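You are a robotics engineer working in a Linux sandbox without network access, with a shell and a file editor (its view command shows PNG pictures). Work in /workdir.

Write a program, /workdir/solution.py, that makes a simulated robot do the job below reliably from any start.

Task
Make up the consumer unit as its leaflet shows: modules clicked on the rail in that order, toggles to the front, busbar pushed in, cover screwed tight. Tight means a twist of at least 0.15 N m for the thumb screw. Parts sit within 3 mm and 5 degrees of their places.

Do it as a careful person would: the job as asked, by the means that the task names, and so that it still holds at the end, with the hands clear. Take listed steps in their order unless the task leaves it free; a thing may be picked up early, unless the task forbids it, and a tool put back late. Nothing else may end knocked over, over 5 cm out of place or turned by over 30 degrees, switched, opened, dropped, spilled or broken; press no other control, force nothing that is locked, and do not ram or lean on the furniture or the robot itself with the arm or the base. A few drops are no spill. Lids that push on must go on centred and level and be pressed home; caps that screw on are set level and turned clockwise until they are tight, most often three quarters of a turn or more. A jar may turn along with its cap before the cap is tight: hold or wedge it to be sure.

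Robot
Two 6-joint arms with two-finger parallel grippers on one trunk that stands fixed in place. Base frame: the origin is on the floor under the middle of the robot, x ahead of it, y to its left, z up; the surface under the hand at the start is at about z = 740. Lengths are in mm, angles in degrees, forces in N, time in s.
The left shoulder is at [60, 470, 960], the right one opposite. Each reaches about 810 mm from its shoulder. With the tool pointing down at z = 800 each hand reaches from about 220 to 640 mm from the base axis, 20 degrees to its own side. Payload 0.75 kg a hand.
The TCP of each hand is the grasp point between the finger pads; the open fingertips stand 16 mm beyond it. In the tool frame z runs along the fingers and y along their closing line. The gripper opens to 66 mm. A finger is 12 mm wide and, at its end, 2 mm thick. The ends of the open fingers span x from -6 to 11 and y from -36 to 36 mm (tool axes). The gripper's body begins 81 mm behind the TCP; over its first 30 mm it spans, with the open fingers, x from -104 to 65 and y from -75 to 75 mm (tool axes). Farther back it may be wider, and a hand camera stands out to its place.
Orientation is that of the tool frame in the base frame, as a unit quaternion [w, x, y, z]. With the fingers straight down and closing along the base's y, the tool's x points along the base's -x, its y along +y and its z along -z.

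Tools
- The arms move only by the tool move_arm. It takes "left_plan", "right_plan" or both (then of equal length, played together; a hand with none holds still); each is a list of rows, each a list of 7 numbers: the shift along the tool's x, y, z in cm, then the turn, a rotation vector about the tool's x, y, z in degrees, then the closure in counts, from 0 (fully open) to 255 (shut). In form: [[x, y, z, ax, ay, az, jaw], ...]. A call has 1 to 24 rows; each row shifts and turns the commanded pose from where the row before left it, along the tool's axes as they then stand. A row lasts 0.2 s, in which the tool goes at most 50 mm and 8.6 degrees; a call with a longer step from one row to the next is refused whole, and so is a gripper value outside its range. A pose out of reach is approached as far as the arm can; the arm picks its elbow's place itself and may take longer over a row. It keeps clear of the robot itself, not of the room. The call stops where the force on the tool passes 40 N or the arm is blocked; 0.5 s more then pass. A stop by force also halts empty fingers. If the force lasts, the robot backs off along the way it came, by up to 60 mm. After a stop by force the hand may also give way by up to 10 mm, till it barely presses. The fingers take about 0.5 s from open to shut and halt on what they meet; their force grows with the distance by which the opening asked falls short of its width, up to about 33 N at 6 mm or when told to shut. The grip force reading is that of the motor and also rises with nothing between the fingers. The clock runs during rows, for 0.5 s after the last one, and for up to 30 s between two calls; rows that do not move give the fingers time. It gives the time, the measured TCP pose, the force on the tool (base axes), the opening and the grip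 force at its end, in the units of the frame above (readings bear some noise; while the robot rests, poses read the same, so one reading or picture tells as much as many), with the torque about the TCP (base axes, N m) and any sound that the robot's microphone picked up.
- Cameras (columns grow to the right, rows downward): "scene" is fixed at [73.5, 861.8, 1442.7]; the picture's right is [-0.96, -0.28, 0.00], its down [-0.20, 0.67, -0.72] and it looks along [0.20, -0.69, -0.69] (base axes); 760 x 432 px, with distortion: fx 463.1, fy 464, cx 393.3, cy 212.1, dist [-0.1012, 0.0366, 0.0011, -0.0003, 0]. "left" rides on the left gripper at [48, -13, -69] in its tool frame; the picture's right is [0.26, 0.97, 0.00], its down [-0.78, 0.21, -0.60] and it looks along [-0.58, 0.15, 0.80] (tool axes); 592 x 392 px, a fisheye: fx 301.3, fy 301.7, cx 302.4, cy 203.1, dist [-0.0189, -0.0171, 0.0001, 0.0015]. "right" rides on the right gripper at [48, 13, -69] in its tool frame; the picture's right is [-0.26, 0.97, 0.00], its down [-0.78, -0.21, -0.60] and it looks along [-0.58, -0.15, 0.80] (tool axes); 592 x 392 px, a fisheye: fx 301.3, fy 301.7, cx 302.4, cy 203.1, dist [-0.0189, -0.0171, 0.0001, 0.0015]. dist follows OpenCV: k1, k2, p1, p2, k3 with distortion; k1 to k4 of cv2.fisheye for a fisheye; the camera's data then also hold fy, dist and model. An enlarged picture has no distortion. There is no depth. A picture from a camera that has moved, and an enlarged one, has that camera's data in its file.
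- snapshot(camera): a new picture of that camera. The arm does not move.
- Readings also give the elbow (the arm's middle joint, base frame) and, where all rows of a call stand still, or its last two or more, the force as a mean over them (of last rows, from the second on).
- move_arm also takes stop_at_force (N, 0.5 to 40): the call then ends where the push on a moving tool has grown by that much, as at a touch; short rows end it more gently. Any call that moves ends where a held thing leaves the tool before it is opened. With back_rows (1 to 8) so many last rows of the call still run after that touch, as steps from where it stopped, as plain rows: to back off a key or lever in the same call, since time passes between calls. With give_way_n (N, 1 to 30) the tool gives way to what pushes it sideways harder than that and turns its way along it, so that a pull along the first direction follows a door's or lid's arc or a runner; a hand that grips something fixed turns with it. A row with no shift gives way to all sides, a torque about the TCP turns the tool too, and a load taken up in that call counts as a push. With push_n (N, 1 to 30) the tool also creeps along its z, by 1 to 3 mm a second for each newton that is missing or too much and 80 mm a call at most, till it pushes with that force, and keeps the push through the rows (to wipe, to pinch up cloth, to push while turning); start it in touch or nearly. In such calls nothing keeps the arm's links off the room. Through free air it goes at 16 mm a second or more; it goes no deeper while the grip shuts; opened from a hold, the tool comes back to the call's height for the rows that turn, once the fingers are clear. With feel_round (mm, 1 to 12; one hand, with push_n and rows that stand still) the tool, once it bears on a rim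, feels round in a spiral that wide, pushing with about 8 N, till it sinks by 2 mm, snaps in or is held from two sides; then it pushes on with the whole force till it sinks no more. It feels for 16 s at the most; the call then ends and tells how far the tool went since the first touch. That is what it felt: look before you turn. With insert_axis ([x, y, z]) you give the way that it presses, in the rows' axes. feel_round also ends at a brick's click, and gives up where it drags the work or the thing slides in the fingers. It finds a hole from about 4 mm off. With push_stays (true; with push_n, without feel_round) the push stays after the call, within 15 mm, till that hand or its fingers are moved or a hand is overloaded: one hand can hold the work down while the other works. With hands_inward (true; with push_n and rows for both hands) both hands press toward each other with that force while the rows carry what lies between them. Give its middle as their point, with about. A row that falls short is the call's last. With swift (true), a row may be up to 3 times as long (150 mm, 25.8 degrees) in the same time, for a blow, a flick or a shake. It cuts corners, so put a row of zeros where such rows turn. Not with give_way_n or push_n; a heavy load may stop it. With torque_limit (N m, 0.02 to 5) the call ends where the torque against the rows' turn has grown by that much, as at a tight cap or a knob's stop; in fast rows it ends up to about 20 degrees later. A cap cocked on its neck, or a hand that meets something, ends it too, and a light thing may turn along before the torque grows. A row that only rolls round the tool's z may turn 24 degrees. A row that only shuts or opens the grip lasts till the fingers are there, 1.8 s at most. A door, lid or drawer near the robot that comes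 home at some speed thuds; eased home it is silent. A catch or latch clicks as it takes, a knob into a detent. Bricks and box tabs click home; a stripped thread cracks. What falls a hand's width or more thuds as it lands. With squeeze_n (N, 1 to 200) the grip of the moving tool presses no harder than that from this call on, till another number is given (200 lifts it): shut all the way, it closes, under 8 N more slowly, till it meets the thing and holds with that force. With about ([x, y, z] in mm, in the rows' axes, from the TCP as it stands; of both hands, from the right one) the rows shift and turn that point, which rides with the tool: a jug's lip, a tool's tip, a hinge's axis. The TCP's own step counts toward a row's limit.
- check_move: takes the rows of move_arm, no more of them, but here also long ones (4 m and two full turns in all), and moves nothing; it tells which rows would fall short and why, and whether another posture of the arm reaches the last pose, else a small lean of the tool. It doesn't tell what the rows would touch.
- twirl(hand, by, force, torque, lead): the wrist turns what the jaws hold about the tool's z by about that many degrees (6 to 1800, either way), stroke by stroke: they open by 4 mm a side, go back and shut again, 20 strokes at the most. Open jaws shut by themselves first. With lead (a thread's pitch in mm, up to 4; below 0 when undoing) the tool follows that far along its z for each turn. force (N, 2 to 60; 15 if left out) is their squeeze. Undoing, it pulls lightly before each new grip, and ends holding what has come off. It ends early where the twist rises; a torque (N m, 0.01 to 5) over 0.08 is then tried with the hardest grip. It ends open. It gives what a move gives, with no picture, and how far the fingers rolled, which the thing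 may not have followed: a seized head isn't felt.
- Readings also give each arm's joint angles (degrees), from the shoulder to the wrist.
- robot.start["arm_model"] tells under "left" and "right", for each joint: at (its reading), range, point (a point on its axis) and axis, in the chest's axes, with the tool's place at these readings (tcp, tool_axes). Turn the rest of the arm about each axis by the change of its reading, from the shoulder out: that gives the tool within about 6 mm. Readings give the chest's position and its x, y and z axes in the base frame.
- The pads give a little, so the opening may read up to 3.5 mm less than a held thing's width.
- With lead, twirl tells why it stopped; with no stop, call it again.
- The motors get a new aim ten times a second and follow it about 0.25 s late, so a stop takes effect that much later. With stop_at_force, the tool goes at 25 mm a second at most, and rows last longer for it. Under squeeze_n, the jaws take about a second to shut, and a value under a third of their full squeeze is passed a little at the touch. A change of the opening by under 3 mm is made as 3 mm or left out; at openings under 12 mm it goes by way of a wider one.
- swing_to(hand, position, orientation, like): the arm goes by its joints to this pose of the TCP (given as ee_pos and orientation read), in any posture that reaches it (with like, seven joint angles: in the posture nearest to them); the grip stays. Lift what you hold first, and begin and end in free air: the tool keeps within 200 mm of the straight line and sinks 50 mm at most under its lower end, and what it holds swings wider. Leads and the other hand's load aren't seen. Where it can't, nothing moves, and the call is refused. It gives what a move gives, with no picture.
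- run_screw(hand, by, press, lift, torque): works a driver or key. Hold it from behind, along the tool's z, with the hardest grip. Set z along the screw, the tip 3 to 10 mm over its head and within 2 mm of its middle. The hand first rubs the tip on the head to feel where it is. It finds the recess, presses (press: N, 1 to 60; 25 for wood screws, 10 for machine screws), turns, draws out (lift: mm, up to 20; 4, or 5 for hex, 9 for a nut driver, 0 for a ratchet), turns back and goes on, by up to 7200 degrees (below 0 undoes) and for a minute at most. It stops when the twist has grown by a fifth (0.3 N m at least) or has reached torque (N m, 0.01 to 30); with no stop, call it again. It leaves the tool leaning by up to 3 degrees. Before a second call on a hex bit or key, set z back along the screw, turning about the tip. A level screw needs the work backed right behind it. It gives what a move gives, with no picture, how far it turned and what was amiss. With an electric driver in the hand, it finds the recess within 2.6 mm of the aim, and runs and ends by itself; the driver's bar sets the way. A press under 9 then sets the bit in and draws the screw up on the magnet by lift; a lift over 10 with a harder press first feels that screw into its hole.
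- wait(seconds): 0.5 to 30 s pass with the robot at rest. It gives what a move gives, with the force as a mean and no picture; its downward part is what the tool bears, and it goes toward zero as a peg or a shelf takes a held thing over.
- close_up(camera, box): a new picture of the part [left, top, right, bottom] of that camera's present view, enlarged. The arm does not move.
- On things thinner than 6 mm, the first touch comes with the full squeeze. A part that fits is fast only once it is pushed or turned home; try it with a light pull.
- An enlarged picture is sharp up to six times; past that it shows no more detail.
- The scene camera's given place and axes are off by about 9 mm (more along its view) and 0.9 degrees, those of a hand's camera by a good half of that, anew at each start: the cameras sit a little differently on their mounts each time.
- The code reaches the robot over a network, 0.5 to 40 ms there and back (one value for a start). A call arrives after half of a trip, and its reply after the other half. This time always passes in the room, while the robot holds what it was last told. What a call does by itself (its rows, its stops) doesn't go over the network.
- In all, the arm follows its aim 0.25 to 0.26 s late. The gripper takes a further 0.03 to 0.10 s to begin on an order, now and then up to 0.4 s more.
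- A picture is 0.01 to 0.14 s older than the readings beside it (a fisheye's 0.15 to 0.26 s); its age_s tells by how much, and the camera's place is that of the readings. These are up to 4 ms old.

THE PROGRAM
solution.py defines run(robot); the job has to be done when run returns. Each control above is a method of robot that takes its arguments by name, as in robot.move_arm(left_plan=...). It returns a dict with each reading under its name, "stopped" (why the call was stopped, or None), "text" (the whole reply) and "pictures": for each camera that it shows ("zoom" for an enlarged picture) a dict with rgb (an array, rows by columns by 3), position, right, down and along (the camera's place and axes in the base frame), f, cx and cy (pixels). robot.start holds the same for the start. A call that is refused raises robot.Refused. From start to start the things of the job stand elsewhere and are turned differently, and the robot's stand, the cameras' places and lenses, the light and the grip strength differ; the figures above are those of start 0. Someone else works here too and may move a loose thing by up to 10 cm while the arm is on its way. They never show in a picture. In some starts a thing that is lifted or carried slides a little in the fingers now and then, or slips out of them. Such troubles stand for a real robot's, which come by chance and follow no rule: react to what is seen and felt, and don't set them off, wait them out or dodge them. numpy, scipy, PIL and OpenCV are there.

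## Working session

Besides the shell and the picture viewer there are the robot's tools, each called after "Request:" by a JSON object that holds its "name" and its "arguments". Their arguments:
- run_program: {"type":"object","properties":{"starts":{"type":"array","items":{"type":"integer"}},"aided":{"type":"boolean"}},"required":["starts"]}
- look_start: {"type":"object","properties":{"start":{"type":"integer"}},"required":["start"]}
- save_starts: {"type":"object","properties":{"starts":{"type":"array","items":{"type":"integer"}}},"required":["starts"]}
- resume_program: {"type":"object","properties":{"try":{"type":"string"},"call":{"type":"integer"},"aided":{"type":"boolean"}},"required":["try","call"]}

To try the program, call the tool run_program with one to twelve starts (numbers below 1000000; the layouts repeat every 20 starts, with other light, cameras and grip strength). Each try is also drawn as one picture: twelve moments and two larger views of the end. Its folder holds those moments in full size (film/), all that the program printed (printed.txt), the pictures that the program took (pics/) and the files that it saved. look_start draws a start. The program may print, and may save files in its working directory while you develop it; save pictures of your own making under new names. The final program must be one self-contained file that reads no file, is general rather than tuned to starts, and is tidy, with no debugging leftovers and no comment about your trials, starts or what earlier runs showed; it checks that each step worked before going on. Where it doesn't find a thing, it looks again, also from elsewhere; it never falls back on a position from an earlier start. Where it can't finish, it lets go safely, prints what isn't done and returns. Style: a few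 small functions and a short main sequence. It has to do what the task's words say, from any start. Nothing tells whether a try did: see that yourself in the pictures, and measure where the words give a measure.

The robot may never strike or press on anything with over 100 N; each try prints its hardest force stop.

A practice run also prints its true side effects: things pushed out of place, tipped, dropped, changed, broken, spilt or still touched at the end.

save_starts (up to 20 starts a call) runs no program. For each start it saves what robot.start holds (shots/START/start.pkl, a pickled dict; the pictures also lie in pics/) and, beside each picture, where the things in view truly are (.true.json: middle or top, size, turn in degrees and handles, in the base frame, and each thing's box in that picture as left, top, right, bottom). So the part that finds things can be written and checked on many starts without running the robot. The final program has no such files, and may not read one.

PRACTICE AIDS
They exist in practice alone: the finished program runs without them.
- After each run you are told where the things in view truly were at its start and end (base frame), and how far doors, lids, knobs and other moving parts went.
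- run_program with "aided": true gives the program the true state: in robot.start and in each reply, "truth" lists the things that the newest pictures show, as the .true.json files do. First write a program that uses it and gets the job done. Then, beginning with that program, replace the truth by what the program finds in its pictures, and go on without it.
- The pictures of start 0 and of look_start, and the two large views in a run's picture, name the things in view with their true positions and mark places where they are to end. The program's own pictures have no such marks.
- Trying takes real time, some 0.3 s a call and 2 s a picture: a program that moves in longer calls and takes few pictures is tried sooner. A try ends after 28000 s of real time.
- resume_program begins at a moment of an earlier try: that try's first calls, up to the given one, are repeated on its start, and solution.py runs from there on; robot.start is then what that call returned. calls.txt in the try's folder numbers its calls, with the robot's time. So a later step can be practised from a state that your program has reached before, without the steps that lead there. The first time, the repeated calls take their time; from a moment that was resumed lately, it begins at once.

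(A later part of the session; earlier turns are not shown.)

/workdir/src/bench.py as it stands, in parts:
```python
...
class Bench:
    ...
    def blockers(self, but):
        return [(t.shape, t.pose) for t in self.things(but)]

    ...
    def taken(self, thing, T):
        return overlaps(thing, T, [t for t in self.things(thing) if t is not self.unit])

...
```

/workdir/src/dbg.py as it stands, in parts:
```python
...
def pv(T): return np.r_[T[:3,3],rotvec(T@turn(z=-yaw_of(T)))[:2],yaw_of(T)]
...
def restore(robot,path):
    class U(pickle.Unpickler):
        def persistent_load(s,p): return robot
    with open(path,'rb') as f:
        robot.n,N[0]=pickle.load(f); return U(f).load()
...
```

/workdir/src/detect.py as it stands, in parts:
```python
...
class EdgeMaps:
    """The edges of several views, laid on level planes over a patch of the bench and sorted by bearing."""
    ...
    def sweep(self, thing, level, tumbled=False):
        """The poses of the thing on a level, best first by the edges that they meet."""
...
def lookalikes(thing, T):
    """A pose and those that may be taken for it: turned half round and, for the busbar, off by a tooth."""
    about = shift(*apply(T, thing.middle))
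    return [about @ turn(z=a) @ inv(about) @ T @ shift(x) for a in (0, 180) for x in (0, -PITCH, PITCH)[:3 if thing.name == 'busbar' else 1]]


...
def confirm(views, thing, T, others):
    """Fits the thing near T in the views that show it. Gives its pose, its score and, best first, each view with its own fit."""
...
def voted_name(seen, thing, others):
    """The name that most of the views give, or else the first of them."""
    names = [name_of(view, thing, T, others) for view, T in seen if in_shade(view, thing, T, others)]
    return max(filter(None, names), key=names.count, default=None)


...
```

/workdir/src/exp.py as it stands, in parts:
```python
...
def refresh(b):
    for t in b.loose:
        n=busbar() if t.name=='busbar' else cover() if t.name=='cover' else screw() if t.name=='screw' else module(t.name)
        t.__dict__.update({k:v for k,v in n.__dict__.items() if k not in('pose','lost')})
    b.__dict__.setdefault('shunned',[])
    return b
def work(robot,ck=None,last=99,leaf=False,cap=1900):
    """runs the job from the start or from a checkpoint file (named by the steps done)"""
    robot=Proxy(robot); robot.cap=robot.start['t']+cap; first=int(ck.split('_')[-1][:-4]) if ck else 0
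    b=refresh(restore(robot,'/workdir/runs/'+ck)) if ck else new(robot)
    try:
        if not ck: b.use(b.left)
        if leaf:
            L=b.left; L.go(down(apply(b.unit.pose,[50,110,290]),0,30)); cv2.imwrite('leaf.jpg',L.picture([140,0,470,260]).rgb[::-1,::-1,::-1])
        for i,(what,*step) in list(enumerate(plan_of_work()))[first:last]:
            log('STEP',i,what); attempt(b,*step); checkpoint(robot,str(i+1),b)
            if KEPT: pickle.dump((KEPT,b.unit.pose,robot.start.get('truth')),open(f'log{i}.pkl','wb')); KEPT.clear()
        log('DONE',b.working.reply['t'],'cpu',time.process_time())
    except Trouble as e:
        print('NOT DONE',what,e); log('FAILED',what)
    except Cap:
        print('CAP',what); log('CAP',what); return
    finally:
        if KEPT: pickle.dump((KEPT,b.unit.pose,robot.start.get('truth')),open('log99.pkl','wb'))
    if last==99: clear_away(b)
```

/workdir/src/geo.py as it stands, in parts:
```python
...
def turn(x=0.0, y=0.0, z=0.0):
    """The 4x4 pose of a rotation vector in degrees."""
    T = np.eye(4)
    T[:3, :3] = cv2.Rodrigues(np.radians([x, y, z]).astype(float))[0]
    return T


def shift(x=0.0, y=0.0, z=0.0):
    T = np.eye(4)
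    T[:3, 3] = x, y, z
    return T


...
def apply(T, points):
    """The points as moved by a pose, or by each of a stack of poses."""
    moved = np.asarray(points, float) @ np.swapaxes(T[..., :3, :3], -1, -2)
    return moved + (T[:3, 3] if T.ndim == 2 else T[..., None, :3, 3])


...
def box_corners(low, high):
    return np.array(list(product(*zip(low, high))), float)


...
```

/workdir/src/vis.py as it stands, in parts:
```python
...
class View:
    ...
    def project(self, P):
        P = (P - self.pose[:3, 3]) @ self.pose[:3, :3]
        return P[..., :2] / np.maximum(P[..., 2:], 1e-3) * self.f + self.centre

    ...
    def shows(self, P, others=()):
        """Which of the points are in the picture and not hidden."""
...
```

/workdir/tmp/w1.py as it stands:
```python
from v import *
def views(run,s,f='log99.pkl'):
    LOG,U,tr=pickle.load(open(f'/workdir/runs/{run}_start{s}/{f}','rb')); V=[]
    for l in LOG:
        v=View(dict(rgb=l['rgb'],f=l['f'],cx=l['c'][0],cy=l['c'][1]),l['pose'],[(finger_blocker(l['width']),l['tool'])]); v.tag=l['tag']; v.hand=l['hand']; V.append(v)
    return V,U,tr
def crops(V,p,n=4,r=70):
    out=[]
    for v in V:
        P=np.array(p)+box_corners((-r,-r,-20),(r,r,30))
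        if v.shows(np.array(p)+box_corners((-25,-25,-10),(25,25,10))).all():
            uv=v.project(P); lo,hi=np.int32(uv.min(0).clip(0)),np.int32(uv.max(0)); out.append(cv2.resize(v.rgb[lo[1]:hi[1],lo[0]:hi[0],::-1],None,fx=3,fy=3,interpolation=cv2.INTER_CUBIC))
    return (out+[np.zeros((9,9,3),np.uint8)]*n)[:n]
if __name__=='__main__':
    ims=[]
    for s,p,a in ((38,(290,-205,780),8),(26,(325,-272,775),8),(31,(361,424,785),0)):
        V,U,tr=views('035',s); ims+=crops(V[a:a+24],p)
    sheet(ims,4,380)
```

```bash
cd /workdir; cat tmp/t5.py tmp/d4.py; grep -n -E "STEP|TROUBLE|found|TAKE|put down" runs/037_start38/dev.log | sed -n '18,70p' | cut -c1-170; tail -1 runs/037_start38/truth.log | python3 -c "
import json,sys
n,k,tr=json.loads(sys.stdin.read())
for t in tr: print(t['name'],t['centre'],t['yaw'],t['tilt'],t['foot_top_z'])"
```

```text
# re-survey on the views kept at a failure: run:start:first_view
from w1 import *
from exp import *
from b3 import ck
import glob
for nm in sys.argv[1:]:
    run,s,a,*f=nm.split(':'); a=int(a)
    V,U,tr=views(run,s,f'log{f[0] if f else 99}.pkl'); V=[v for v in V if v.tag[0]=='s'][a:a+8]
    n=max(int(f.split('_')[-1][:-4]) for f in glob.glob(f'/workdir/runs/{run}_start{s}/ck_*.pkl'))
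    n=int(f[0]) if f else n
    class R: pass
    r=R(); b=refresh(restore(r,f'/workdir/runs/{run}_start{s}/ck_{n}.pkl'))
    for t in b.unit,*b.loose: t.lost=True
    log('==',nm); t=time.time()
    b.search([g for g in ([v for v in V if v.hand==h] for h in('left','right')) if g])
    print(nm,'ck',n,'missing',[t.name for t in b.missing()],'%.0fs'%(time.time()-t),[(t.name,pv(t.pose).round()) for t in b.loose if not t.lost and abs(t.pose[2,:3]).max()<.99],flush=True)
    pickle.dump(b,open(f'b_{run}_{s}_{a}.pkl','wb'))
from v import *
from exp import *
class R: pass
def judge(b,tr,C):
    cent=np.array([apply(C,t['centre']) for t in tr]); out=[]; worst=0
    for th in b.loose:
        if th.lost: out.append(th.name+':MISSING'); continue
        d=norm((cent-apply(th.pose,th.middle))[:,:2],axis=1); k=d.argmin(); t=tr[k]
        dy=(yaw_of(inv(C)@th.pose)-t['yaw']+180)%360-180; worst=max(worst,d[k])
        if th.name not in t['name'] or d[k]>15 or (abs(dy)>5 and th.name!='screw') or t['tilt']: out.append('%s/%s d%.0f dz%.0f yaw%.0f up%s tilt%s'%(th.name,t['name'],d[k],apply(th.pose,th.middle)[2]-cent[k,2],dy,th.pose[2,:3].round(2),t['tilt']))
    t=[t for t in tr if 'kit board' in t['name']][0]; out.append('worst %.0f board %s'%(worst,gap(C@shift(*t['centre'])@turn(z=t['yaw']),b.board.pose)[[0,1,5]].round(1)))
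    return out
def setup(name,n=8):
    run,s=name.split(':'); V,U,tr=load(s,run); u=[t for t in tr if t['name']=='consumer unit'][0]; U0=shift(*u['centre'][:2],749)@turn(z=u['yaw']); C=U@inv(U0)
    r=R(); r.start=pickle.load(open(f'/workdir/shots/{int(s)%20}/start.pkl','rb'))
    b=new(r); b.unit.pose=U; b.level=U[2,3]; S=[v for v in V if v.tag[0]=='s'][:n]
    log('start',name); b.search([g for g in ([v for v in S if v.hand==h] for h in('left','right')) if g]); return b,tr,C
if __name__=='__main__':
  for name in sys.argv[1:]:
    t=time.time(); b,tr,C=setup(name); print(name,'%.0fs'%(time.time()-t),judge(b,tr,C),flush=True)
37: put down [-140.   107.     0.7    0.    -0.    90. ] 17.389821514756424
39:TAKE red left [478.29 273.95 747.73  -0.    -0.    -0.  ] tool z [-0. -0. -1.] (44.8, 62, 0, True) t 131.8
60:STEP 2 click the black module on
61:TAKE black left [ 311.52 -104.81  747.73   -0.     -0.    -90.54] tool z [-0.   -0.37 -0.93] (44.8, 62, 1, False) t 183.4
66: put down [-360.   107.     0.7    0.    -0.   -90. ] 10.284096001727269
68:TAKE black left [482.6  494.81 747.73  -0.     0.   179.41] tool z [ 0. -0. -1.] (44.8, 62, 0, True) t 211.4
86:STEP 3 click the blue module on
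87:TAKE blue right [ 446.12 -166.19  747.73   -0.      0.    -90.48] tool z [-0. -0. -1.] (44.8, 62, 0, True) t 248.4
92: put down [ 200.  -123.     0.7    0.    -0.   -90. ] 10.569204595529717
94:TAKE blue left [246.57 -66.1  747.73   0.    -0.   179.6 ] tool z [-0. -0. -1.] (44.8, 62, 0, True) t 284.9
113:STEP 4 click the yellow module on
114:TAKE yellow right [ 446.51 -260.94  747.73    0.     -0.    -90.59] tool z [ 0.  0. -1.] (44.8, 62, 0, True) t 330.3
117:TROUBLE the right arm was stopped: stopped in row 6 (right hand): the held thing left the tool; the commanded pose is now the measured one 350.9
118:found unit 0.8 0.90 [342.88 134.61 747.73  -0.    -0.   -90.51]
119:found cover 0.8 0.94 [354.93 419.34 747.73  -0.     0.   -90.64]
120:found green 0.8 0.90 [ 445.85 -115.9   747.73    0.      0.    -90.4 ]
121:found green 0.8 0.90 [ 311.79 -164.27  747.73   -0.     -0.    -90.29]
122:found blue 0.8 0.90 [ 311.08 -214.3   747.73    0.     -0.    -90.14]
123:found yellow 0.8 0.85 [311.56 -45.07 747.73  -0.     0.   -90.33]
124:found busbar 0.8 0.95 [494.71 186.14 747.73   0.    -0.    68.98]
125:found screw 0.8 0.95 [487.12  58.84 749.73   0.     0.   -35.01]
126:found screw 0.8 0.93 [486.7    5.92 749.73   0.    -0.    17.1 ]
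127:found blank 0 0.64 [ 441.37 -276.17  759.45  -78.5    44.76 -151.88]
128:TAKE yellow left [311.56 -45.07 747.73  -0.     0.   -90.33] tool z [-0. -0. -1.] (44.8, 62, 0, True) t 482.2
147:STEP 5 click the blue module on
148:TAKE blue right [ 311.08 -214.3   747.73    0.     -0.    -90.14] tool z [ 0.  0. -1.] (44.8, 62, 0, True) t 552.8
153: put down [ 200.  -123.     0.7    0.    -0.   -90. ] 10.575251500404814
155:TAKE blue left [246.84 -67.51 747.73   0.    -0.   179.69] tool z [-0. -0. -1.] (44.8, 62, 0, True) t 587.9
175:STEP 6 click the green module on
176:TAKE green right [ 445.85 -115.9   747.73    0.      0.    -90.4 ] tool z [-0.  0. -1.] (44.8, 62, 0, True) t 635.5
181: put down [ 200.  -123.     0.7    0.    -0.   -90. ] 10.578145959986161
183:TAKE green left [249.   -66.2  747.73   0.    -0.   179.8 ] tool z [ 0. -0. -1.] (44.8, 62, 0, True) t 671.5
203:STEP 7 click the yellow module on
204:TROUBLE no yellow part was found 718.8
205:found unit 0.8 0.89 [341.47 135.51 747.73   0.    -0.   -90.02]
206:found cover 0.8 0.93 [354.29 420.15 747.73   0.    -0.   -90.48]
207:found green 0.8 0.85 [ 311.94 -166.77  747.73   -0.     -0.    -90.53]
208:found busbar 0.8 0.96 [494.45 187.24 747.73   0.    -0.    69.23]
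209:found screw 0.8 0.91 [487.98  58.63 749.73  -0.     0.   145.46]
210:found screw 0.8 0.91 [487.7    5.18 749.73  -0.     0.     0.23]
211:found blank 0.8 0.82 [ 446.75 -219.76  750.79  -19.83   -0.01  -90.48]
212:TROUBLE no yellow part was found 855.6
213:found unit 0.8 0.88 [343.05 135.45 747.73  -0.    -0.   -90.18]
214:found cover 0.8 0.93 [354.26 420.19 747.73   0.     0.   -90.5 ]
215:found green 0.8 0.90 [ 311.79 -166.04  747.73   -0.     -0.    -90.4 ]
216:found busbar 0.8 0.90 [495.78 186.39 747.73  -0.     0.    69.04]
217:found screw 0.8 0.93 [488.59  58.26 749.73  -0.     0.   145.14]
218:found screw 0.8 0.93 [ 488.23    5.36  749.73   -0.      0.   -155.93]
219:found blank 0.72 0.73 [ 447.2  -218.97  750.87  -19.8    -0.03  -90.75]
220:TROUBLE no yellow part was found 1018.4
221:found unit 0.8 0.91 [342.03 136.23 747.73  -0.    -0.   -90.06]
222:found cover 0.8 0.94 [353.86 419.83 747.73  -0.     0.   -90.5 ]
223:found green 0.8 0.88 [ 311.56 -166.09  747.73   -0.     -0.    -90.58]
consumer unit [337.0, 133.0, 779.0] -91.0 0 [749.0, 809.0]
comb busbar [485.0, 185.0, 756.0] 69.0 0 [749.0, 763.0]
unit cover [351.0, 417.0, 778.0] -91.0 0 [749.0, 806.0]
red main switch [353.0, 214.0, 799.0] -91.0 0 [763.0, 836.0]
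black trip switch [353.0, 178.0, 801.0] -91.0 0 [764.0, 837.0]
blue breaker [352.0, 151.0, 799.0] -91.0 0 [763.0, 835.0]
yellow breaker [432.0, -244.0, 782.0] -91.0 48 [751.0, 812.0]
blue breaker [352.0, 115.0, 799.0] -91.0 0 [763.0, 836.0]
green breaker [352.0, 97.0, 799.0] -91.0 0 [763.0, 836.0]
yellow breaker [352.0, 133.0, 799.0] -91.0 0 [763.0, 836.0]
green breaker [303.0, -167.0, 785.0] -91.0 0 [749.0, 821.0]
blank module [438.0, -210.0, 782.0] -91.0 21 [750.0, 815.0]
thumb screw [481.0, 55.0, 765.0] -91.0 0 [751.0, 779.0]
thumb screw [481.0, 2.0, 765.0] -91.0 0 [751.0, 779.0]
consumer unit kit board [367.0, 132.0, 751.0] -91.0 0 [740.0, 763.0]
consumer unit leaflet [674.0, 169.0, 873.0] -85.0 0 [740.0, 1005.0]
```

```bash
cd /workdir/tmp/a; cat ../w1.py | head -30; cat > ../x1.py <<'E'
from w1 import *
from exp import *
V,U,tr=views('037','38','log99.pkl'); V=[v for v in V if v.tag[0]=='s']
print(len(V)); ims=[]
P=np.array([440,-247,780.])
for i,v in enumerate(V[:48]):
    if v.shows(P[None])[0]:
        uv=v.project(P).astype(int); im=cv2.getRectSubPix(np.ascontiguousarray(v.rgb[:,:,::-1]),(200,200),tuple(map(float,uv))); im=cv2.resize(im,(300,300)); cv2.putText(im,str(i),(5,20),0,.6,(0,255,255),2); ims.append(im)
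ims=ims[:15]; ims+= [0*ims[0]]*(-len(ims)%5)
cv2.imwrite('/workdir/tmp/v.jpg',np.vstack([np.hstack(ims[k:k+5]) for k in range(0,len(ims),5)]))
E
python3 ../x1.py
```

```text
from v import *
def views(run,s,f='log99.pkl'):
    LOG,U,tr=pickle.load(open(f'/workdir/runs/{run}_start{s}/{f}','rb')); V=[]
    for l in LOG:
        v=View(dict(rgb=l['rgb'],f=l['f'],cx=l['c'][0],cy=l['c'][1]),l['pose'],[(finger_blocker(l['width']),l['tool'])]); v.tag=l['tag']; v.hand=l['hand']; V.append(v)
    return V,U,tr
def crops(V,p,n=4,r=70):
    out=[]
    for v in V:
        P=np.array(p)+box_corners((-r,-r,-20),(r,r,30))
        if v.shows(np.array(p)+box_corners((-25,-25,-10),(25,25,10))).all():
            uv=v.project(P); lo,hi=np.int32(uv.min(0).clip(0)),np.int32(uv.max(0)); out.append(cv2.resize(v.rgb[lo[1]:hi[1],lo[0]:hi[0],::-1],None,fx=3,fy=3,interpolation=cv2.INTER_CUBIC))
    return (out+[np.zeros((9,9,3),np.uint8)]*n)[:n]
if __name__=='__main__':
    ims=[]
    for s,p,a in ((38,(290,-205,780),8),(26,(325,-272,775),8),(31,(361,424,785),0)):
        V,U,tr=views('035',s); ims+=crops(V[a:a+24],p)
    sheet(ims,4,380)
146
```

View /workdir/tmp/v.jpg

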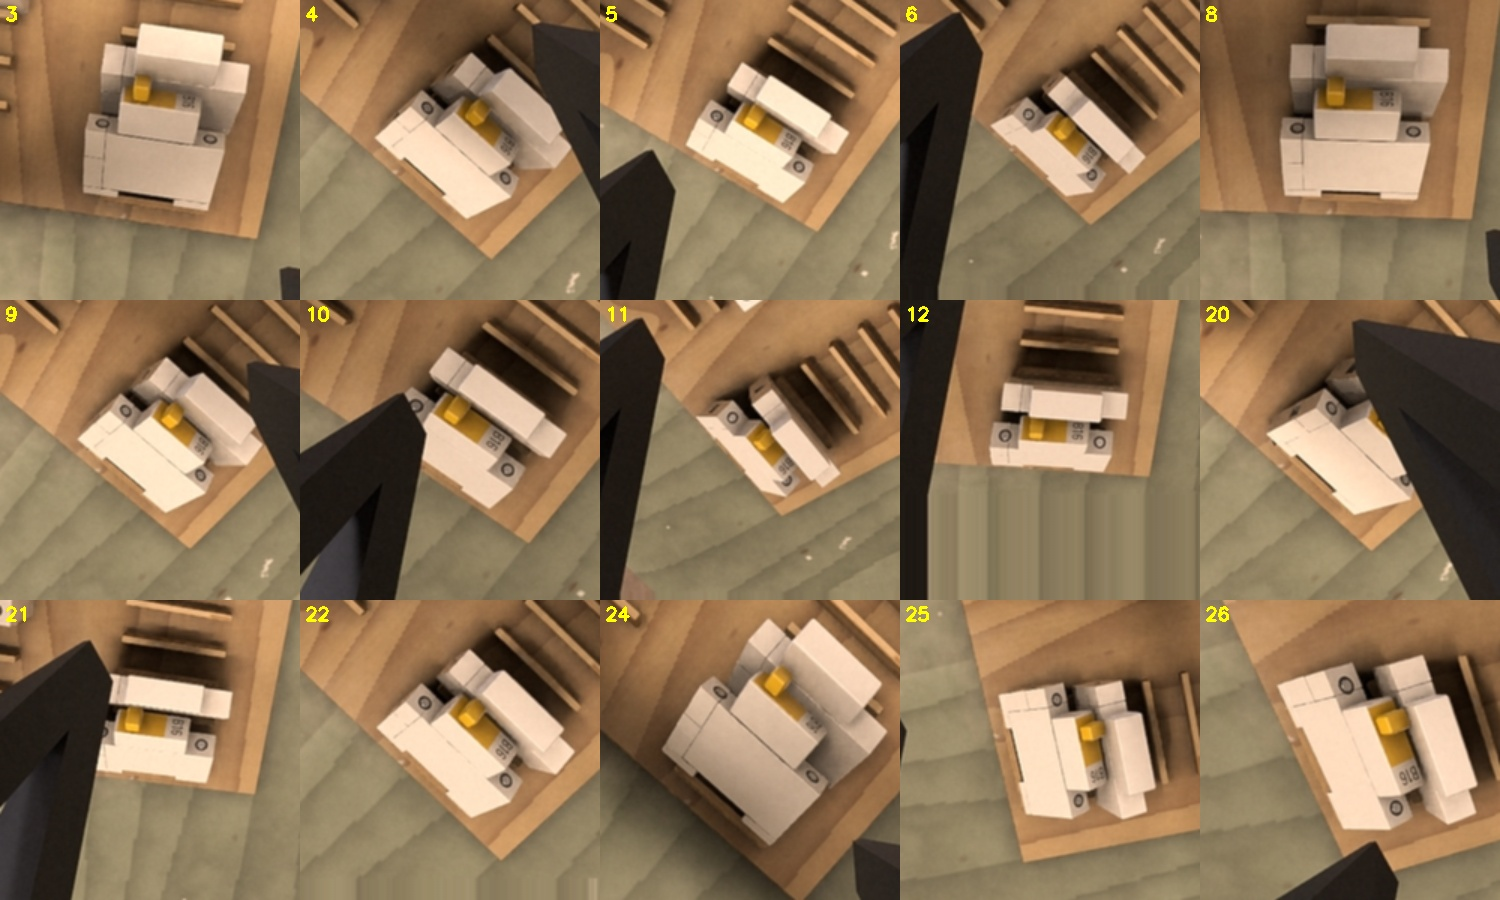

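```bash
cd /workdir/tmp/a; cat > ../x2.py <<'E'
from w1 import *
from exp import *
V,U,tr=views('037','38','log99.pkl'); V=[v for v in V if v.tag[0]=='s']
class R: pass
b=refresh(restore(R(),'/workdir/runs/037_start38/ck_7.pkl'))
print([(t.name,t.lost,pv(t.pose).round()) for t in b.loose])
y=[t for t in b.loose if t.name=='yellow'][0]; bl=[t for t in b.loose if t.name=='blank'][0]
bl.pose=shift(446.75,-219.76,750.79)@turn(-19.83,0)@turn(z=-90.48); bl.lost=False; y.lost=True
for G in V[:8],V[:16],V[:24]:
    near=apply(y.pose,y.middle)[:2]+[[-110],[110]]
    t=time.time(); M=EdgeMaps(G,near.min(0),near.max(0),2.0); P=M.sweep(y,b.level,True); print('sweep',time.time()-t)
    for i,T0 in enumerate(P[:20]):
        tk=b.taken(y,T0)
        out=[confirm(G,y,T,b.blockers(y)) for T in lookalikes(y,T0)]
        T,s,seen=max(out,key=lambda r:r[1])
        if s>.6 or i<4: print(i,tk,pv(T0).round(),'->',pv(T).round(),'%.2f'%s,b.taken(y,T),voted_name(seen,y,b.blockers(y)))
    T0=shift(432+9,-244-3,781)@turn(-48,0)@turn(z=-91)@shift(z=-36)
    T,s,seen=confirm(G,y,T0,b.blockers(y)); print('truth',pv(T0).round(),pv(T).round(),s,b.taken(y,T),voted_name(seen,y,b.blockers(y)))
E
python3 ../x2.py
```

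```text
[('cover', False, array([355., 419., 748.,  -0.,   0., -91.])), ('yellow', True, array([312., -47., 748.,  -0.,  -0., -91.])), ('green', False, array([ 312., -164.,  748.,   -0.,   -0.,  -90.])), ('blank', False, array([ 441., -276.,  759.,  -79.,   45., -152.])), ('busbar', False, array([495., 186., 748.,   0.,  -0.,  69.])), ('screw', False, array([487.,  59., 750.,   0.,   0., -35.])), ('screw', False, array([487.,   6., 750.,   0.,  -0.,  17.]))]
sweep 8.473667621612549
0 False [ 211.   -6.  764.   27.   13. -170.] -> [ 209.   -8.  764.   26.   15. -167.] 0.37 False black
1 False [280.  45. 778. -30.   0. 180.] -> [278.  43. 779. -32.   1. 180.] 0.36 False blank
2 False [215.   4. 778. -29.   9.  -2.] -> [215.   4. 779. -29.   9.  -3.] 0.38 False blank
3 False [ 231.   -9.  778.   30.   -3. -171.] -> [228. -45. 779. -30.   5.   8.] 0.41 False black
4 False [ 213.  -69.  808. -105.   12.    2.] -> [ 213.  -68.  811. -106.   17.   -1.] 0.76 False blank
10 False [368.  51. 763.  58.  76.  90.] -> [369.  52. 759.  55.  76.  99.] 0.61 False blank
16 False [ 208.   72.  808.  103.   26. -174.] -> [ 212.   69.  812.  102.   18. -180.] 0.72 False black
18 False [426.  51. 763.  58. -76.  90.] -> [422.  51. 759.  58. -75.  86.] 0.65 False None
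truth [ 441. -274.  757.  -48.    0.  -91.] [ 442. -270.  756.  -48.    0.  -91.] 0.9162123673308342 False yellow
sweep 10.157507419586182
0 False [368.  51. 763.  58.  76.  90.] -> [370.  50. 760.  43.  78. 109.] 0.61 False None
1 True [ 342. -147.  794.   44.  -96.  106.] -> [ 342. -146.  793.   46.  -95.  108.] 0.52 True None
2 True [ 292. -148.  784.   26.   87.  -91.] -> [ 292. -147.  784.   30.   88.  -96.] 0.60 True blank
3 False [278.  47. 764.   0.  30.  90.] -> [313.  46. 764.  -3. -29. -93.] 0.34 False blank
14 False [ 420.   29.  795. -105.   -8.    1.] -> [ 420.   30.  793. -103.   -6.   -0.] 0.72 False blank
19 False [ 425. -114.  795.  105.    0.  177.] -> [ 425. -114.  797.  108.    3.  179.] 0.60 False black
truth [ 441. -274.  757.  -48.    0.  -91.] [ 442. -269.  757.  -48.    0.  -91.] 0.9357393696443795 False yellow
sweep 12.94107174873352
0 True [ 342. -147.  794.   44.  -96.  106.] -> [ 343. -147.  793.   41.  -96.  105.] 0.53 True None
1 True [ 292. -148.  784.   26.   87.  -91.] -> [ 363. -150.  783.  -25.  -87.   88.] 0.59 True None
2 False [368.  51. 763.  58.  76.  90.] -> [370.  50. 760.  43.  78. 109.] 0.61 False None
3 False [272.  55. 764. -14.  27. -47.] -> [272.  55. 763. -14.  27. -46.] 0.35 False blank
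16 False [ 419.   96.  795.  105.   -0. -177.] -> [ 423.   25.  797. -104.    4.   -1.] 0.67 False None
19 False [ 310. -127.  752.  -77.  -56.  -18.] -> [ 310. -127.  750.   -1.  128.   91.] 0.62 False blank
truth [ 441. -274.  757.  -48.    0.  -91.] [ 442. -269.  757.  -48.    0.  -91.] 0.9357393696443795 False yellow
```

```bash
cd /workdir/tmp/a; cat > ../x3.py <<'E'
from w1 import *
from exp import *
V,U,tr=views('037','38','log99.pkl'); V=[v for v in V if v.tag[0]=='s']
class R: pass
b=refresh(restore(R(),'/workdir/runs/037_start38/ck_7.pkl'))
y=[t for t in b.loose if t.name=='yellow'][0]; bl=[t for t in b.loose if t.name=='blank'][0]
bl.pose=shift(446.75,-219.76,750.79)@turn(-19.83,0)@turn(z=-90.48); bl.lost=False; y.lost=True
area=apply(b.unit.pose, box_corners((-540, -200, 0), (540, 230, 0)))[:, :2]
for G,cell,loc in (V[:8],2.,1),(V[:24],3.,0),(V[:24],2.,0):
    near=np.array([446,-260])+[[-110],[110]] if loc else area
    t=time.time(); M=EdgeMaps(G,near.min(0),near.max(0),cell); P=M.sweep(y,b.level,True); print('sweep',time.time()-t)
    for i,T0 in enumerate(P[:400]):
        if norm(apply(T0,y.middle)-[441,-247,781])<15: 
            out=[confirm(G,y,T,b.blockers(y)) for T in lookalikes(y,T0)]
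            T,s,seen=max(out,key=lambda r:r[1]); print(i,sum(not b.taken(y,T) for T in P[:i]),pv(T0).round(),'->',pv(T).round(),'%.2f'%s)
E
python3 ../x3.py
```

```text
sweep 8.97528338432312
0 0 [ 442. -267.  750.  -45.    0.  -90.] -> [ 442. -270.  755.  -48.    0.  -91.] 0.92
8 1 [ 471. -252.  794.  -23. -103.   86.] -> [ 473. -253.  794.  -19. -106.   87.] 0.48
sweep 15.882307052612305
sweep 33.85688376426697
3 2 [ 443. -268.  750.  -45.    0.   90.] -> [ 442. -270.  756.  -48.    0.   89.] 0.86
186 159 [ 463. -246.  779.  -28.  -88.   95.] -> [ 465. -249.  779.  -33.  -87.   91.] 0.63
211 174 [ 441. -222.  786.   46.  114.   55.] -> [ 443. -286.  786.  -24. -128. -109.] 0.65
```

```bash
cd /workdir/runs; for d in 037_start{21,33}; do echo == $d; awk '/CHECKPOINT 13/,0' $d/dev.log | grep -E "STEP|stroke|twist|knob|DONE" | cut -c1-110 | awk '{printf "%s | ", $0} /STEP/{print ""}' | sed 's/ stroke//g; s/None//g; s/popsnap//g; s/snap//g' | cut -c1-900; echo; done; for d in 037_start*; do echo $d $(grep " w 4[34]" $d/calls.log | awk '{print $NF}' | sort -n | awk '{a[NR]=$1} END{print a[int(NR*.7)]}'); done; grep -h "lean\|TAKE screw" 037_start*/dev.log | cut -c1-140
```

```text
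== 037_start21
STEP 13 start the right screw | 
 knob [ 84.66 -71.59  56.08   0.31   0.56   1.43] |  0.140 -99.0 21.6   |   twist 0.067 |  -0.009 -100.0 21.4   | STEP 14 stand the left screw | 
STEP 15 tighten the left screw | 
 knob [-84.57 -71.59  57.31  -0.37  -0.26   0.4 ] |  0.101 -99.0 21.6   |   twist 0.127 |  0.013 -99.0 21.6   |  0.060 -100.0 21.6   |  -0.010 -101.0 21.6   |  0.023 -100.0 21.6   |  0.010 -100.0 21.6   |  0.103 -101.0 21.6   |   twist 0.008 |  0.040 -100.0 21.6   |  0.041 -101.0 21.6   |  0.110 -100.0 21.6   |   twist 0.100 |  -0.188 52.0 21.6 stopped in row 3 (left hand): the torque grew by the amount asked; the commanded pose |   twist 0.204 |  knob [-85.43 -71.63  51.31  -0.14  -0.42  -0.64] | STEP 16 tighten the right screw | 
 knob [ 84.43 -71.53  56.99   0.42   0.3   -0.51] |  0.102 -100.0 21.4   |   twist 0.120 |  0.009 -101.0 21.6   |  0.091 -100.0 21.6   |  0.109 -99.0 21.6   |   twist -0.010 |  0.022 -99.0 21.6   |  -0.002 -100.0 21.6   |  0.090 -99.0 21.6   |  0.090 -100.0 21.6   |  -0.160 37.0 21.6 stopped in row 4 (left hand): the torque grew by the amount asked; the commanded pose |   twist 0.294 |  knob [ 85.02 -71.86  52.19  -0.22  -0.     0.39] | DONE 1234.8 cpu 165.564461507 | 

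== 037_start33
STEP 13 start the right screw | 
 knob [ 84.89 -71.39  56.65   0.21   0.33   0.38] |  0.081 -102.0 21.4   |  0.106 -101.0 21.4   |   twist 0.088 | STEP 14 stand the left screw | 
STEP 15 tighten the left screw | 
 knob [-82.94 -69.17  57.48   4.55   3.02  -0.97] |  0.120 -102.0 21.4   |   twist 0.048 |  0.152 -102.0 21.4   |   twist 0.063 |  0.013 -102.0 21.4   |  -0.047 -103.0 21.4   |  -0.030 -102.0 21.4   |  0.121 -101.0 21.4   |   twist 0.040 |  0.104 -101.0 21.4   |   twist 0.058 |  -0.007 -102.0 21.4   |  0.080 -101.0 21.4   |  -0.259 -88.0 21.4 stopped in row 10 (left hand): the torque grew by the amount asked; the commanded po |   twist 0.325 |  knob [-84.54 -71.01  52.63   0.34   0.33   1.23] | STEP 16 tighten the right screw | 
 knob [ 84.74 -71.41  56.16   0.79   0.41   0.58] |  0.081 -101.0 21.4   |  0.031 -102.0 21.4   |  0.072 -102.0 21.4   |  0.020 -100.0 21.4   |  0.041 -102.0 21.4   |  0.136 -103.0 21.1   |   twist 0.044 |  0.131 -102.0 21.4   |   twist 0.099 |  0.059 -100.0 21.4   |  -0.189 73.0 21.1 stopped in row 3 (left hand): the torque grew by the amount asked; the commanded pose |   twist 0.260 |  knob [ 85.28 -72.1   52.66  -0.27  -0.28  -0.36] | DONE 1586.9 cpu 267.53131796 | 

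037_start21 24.1
037_start22 26.1
037_start23 30.1
037_start26 33.1
037_start29 29.1
037_start30 33.1
037_start31 33.1
037_start33 33.1
037_start34 33.1
037_start38 24.1
TAKE screw left [501.23 198.57 752.35   0.    -0.   152.94] tool z [ 0.  0. -1.] (22.6, 36, 0.0, True) t 855.0
TAKE screw left [500.75 144.84 752.35   0.     0.   -43.25] tool z [-0.  0. -1.] (22.6, 36, 0.0, True) t 933.5
TAKE screw left [479.8   51.05 749.45   0.    -0.   133.21] tool z [ 0.18 -0.19 -0.97] (22.6, 36, 1.0, True) t 984.2
TAKE screw left [461.73 194.   751.69   0.    -0.   154.2 ] tool z [ 0.  0. -1.] (22.6, 36, 0.0, True) t 664.1
TAKE screw left [459.98 247.66 751.69   0.     0.    -5.15] tool z [-0.  0. -1.] (22.6, 36, 0.0, True) t 928.2
TAKE screw left [447.01  -2.77 749.98   0.    -0.   136.34] tool z [ 0.19 -0.18 -0.97] (22.6, 36, 1.0, True) t 1014.9
TAKE screw left [534.07 126.45 752.18   0.    -0.   149.41] tool z [ 0.22 -0.13 -0.97] (22.6, 36, 1.0, True) t 1012.6
TAKE screw left [463.98  36.86 751.07   0.    -0.   135.31] tool z [ 0.18 -0.18 -0.97] (22.6, 36, 1.0, True) t 907.6
TAKE screw left [464.98  89.61 751.07   0.     0.   144.59] tool z [-0.  0. -1.] (22.6, 36, 0.0, True) t 1064.8
TAKE screw left [450.94 140.35 751.37   0.    -0.   142.39] tool z [ 0.  0. -1.] (22.6, 36, 0.0, True) t 1055.2
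TAKE screw left [450.68 194.16 751.37   0.     0.   -38.45] tool z [-0.  0. -1.] (22.6, 36, 0.0, True) t 1234.2
TAKE screw left [496.22  99.42 750.18   0.     0.   -31.95] tool z [-0.  0. -1.] (22.6, 36, 0.0, True) t 1293.1
TAKE screw left [484.11  14.51 759.68  57.87  73.37  81.74] tool z [-0.07 -0.49 -0.87] (13.5, 26, 9, False) t 1460.9
TAKE screw left [483.98  14.19 761.32  59.74  71.76  81.02] tool z [-0.07 -0.47 -0.88] (13.5, 26, 9, False) t 1482.8
TAKE screw left [ 509.75  491.75  767.92   65.25   73.54 -175.7 ] tool z [-0.03  0.71 -0.71] (22.6, 36, 3.0, True) t 1519.0
```

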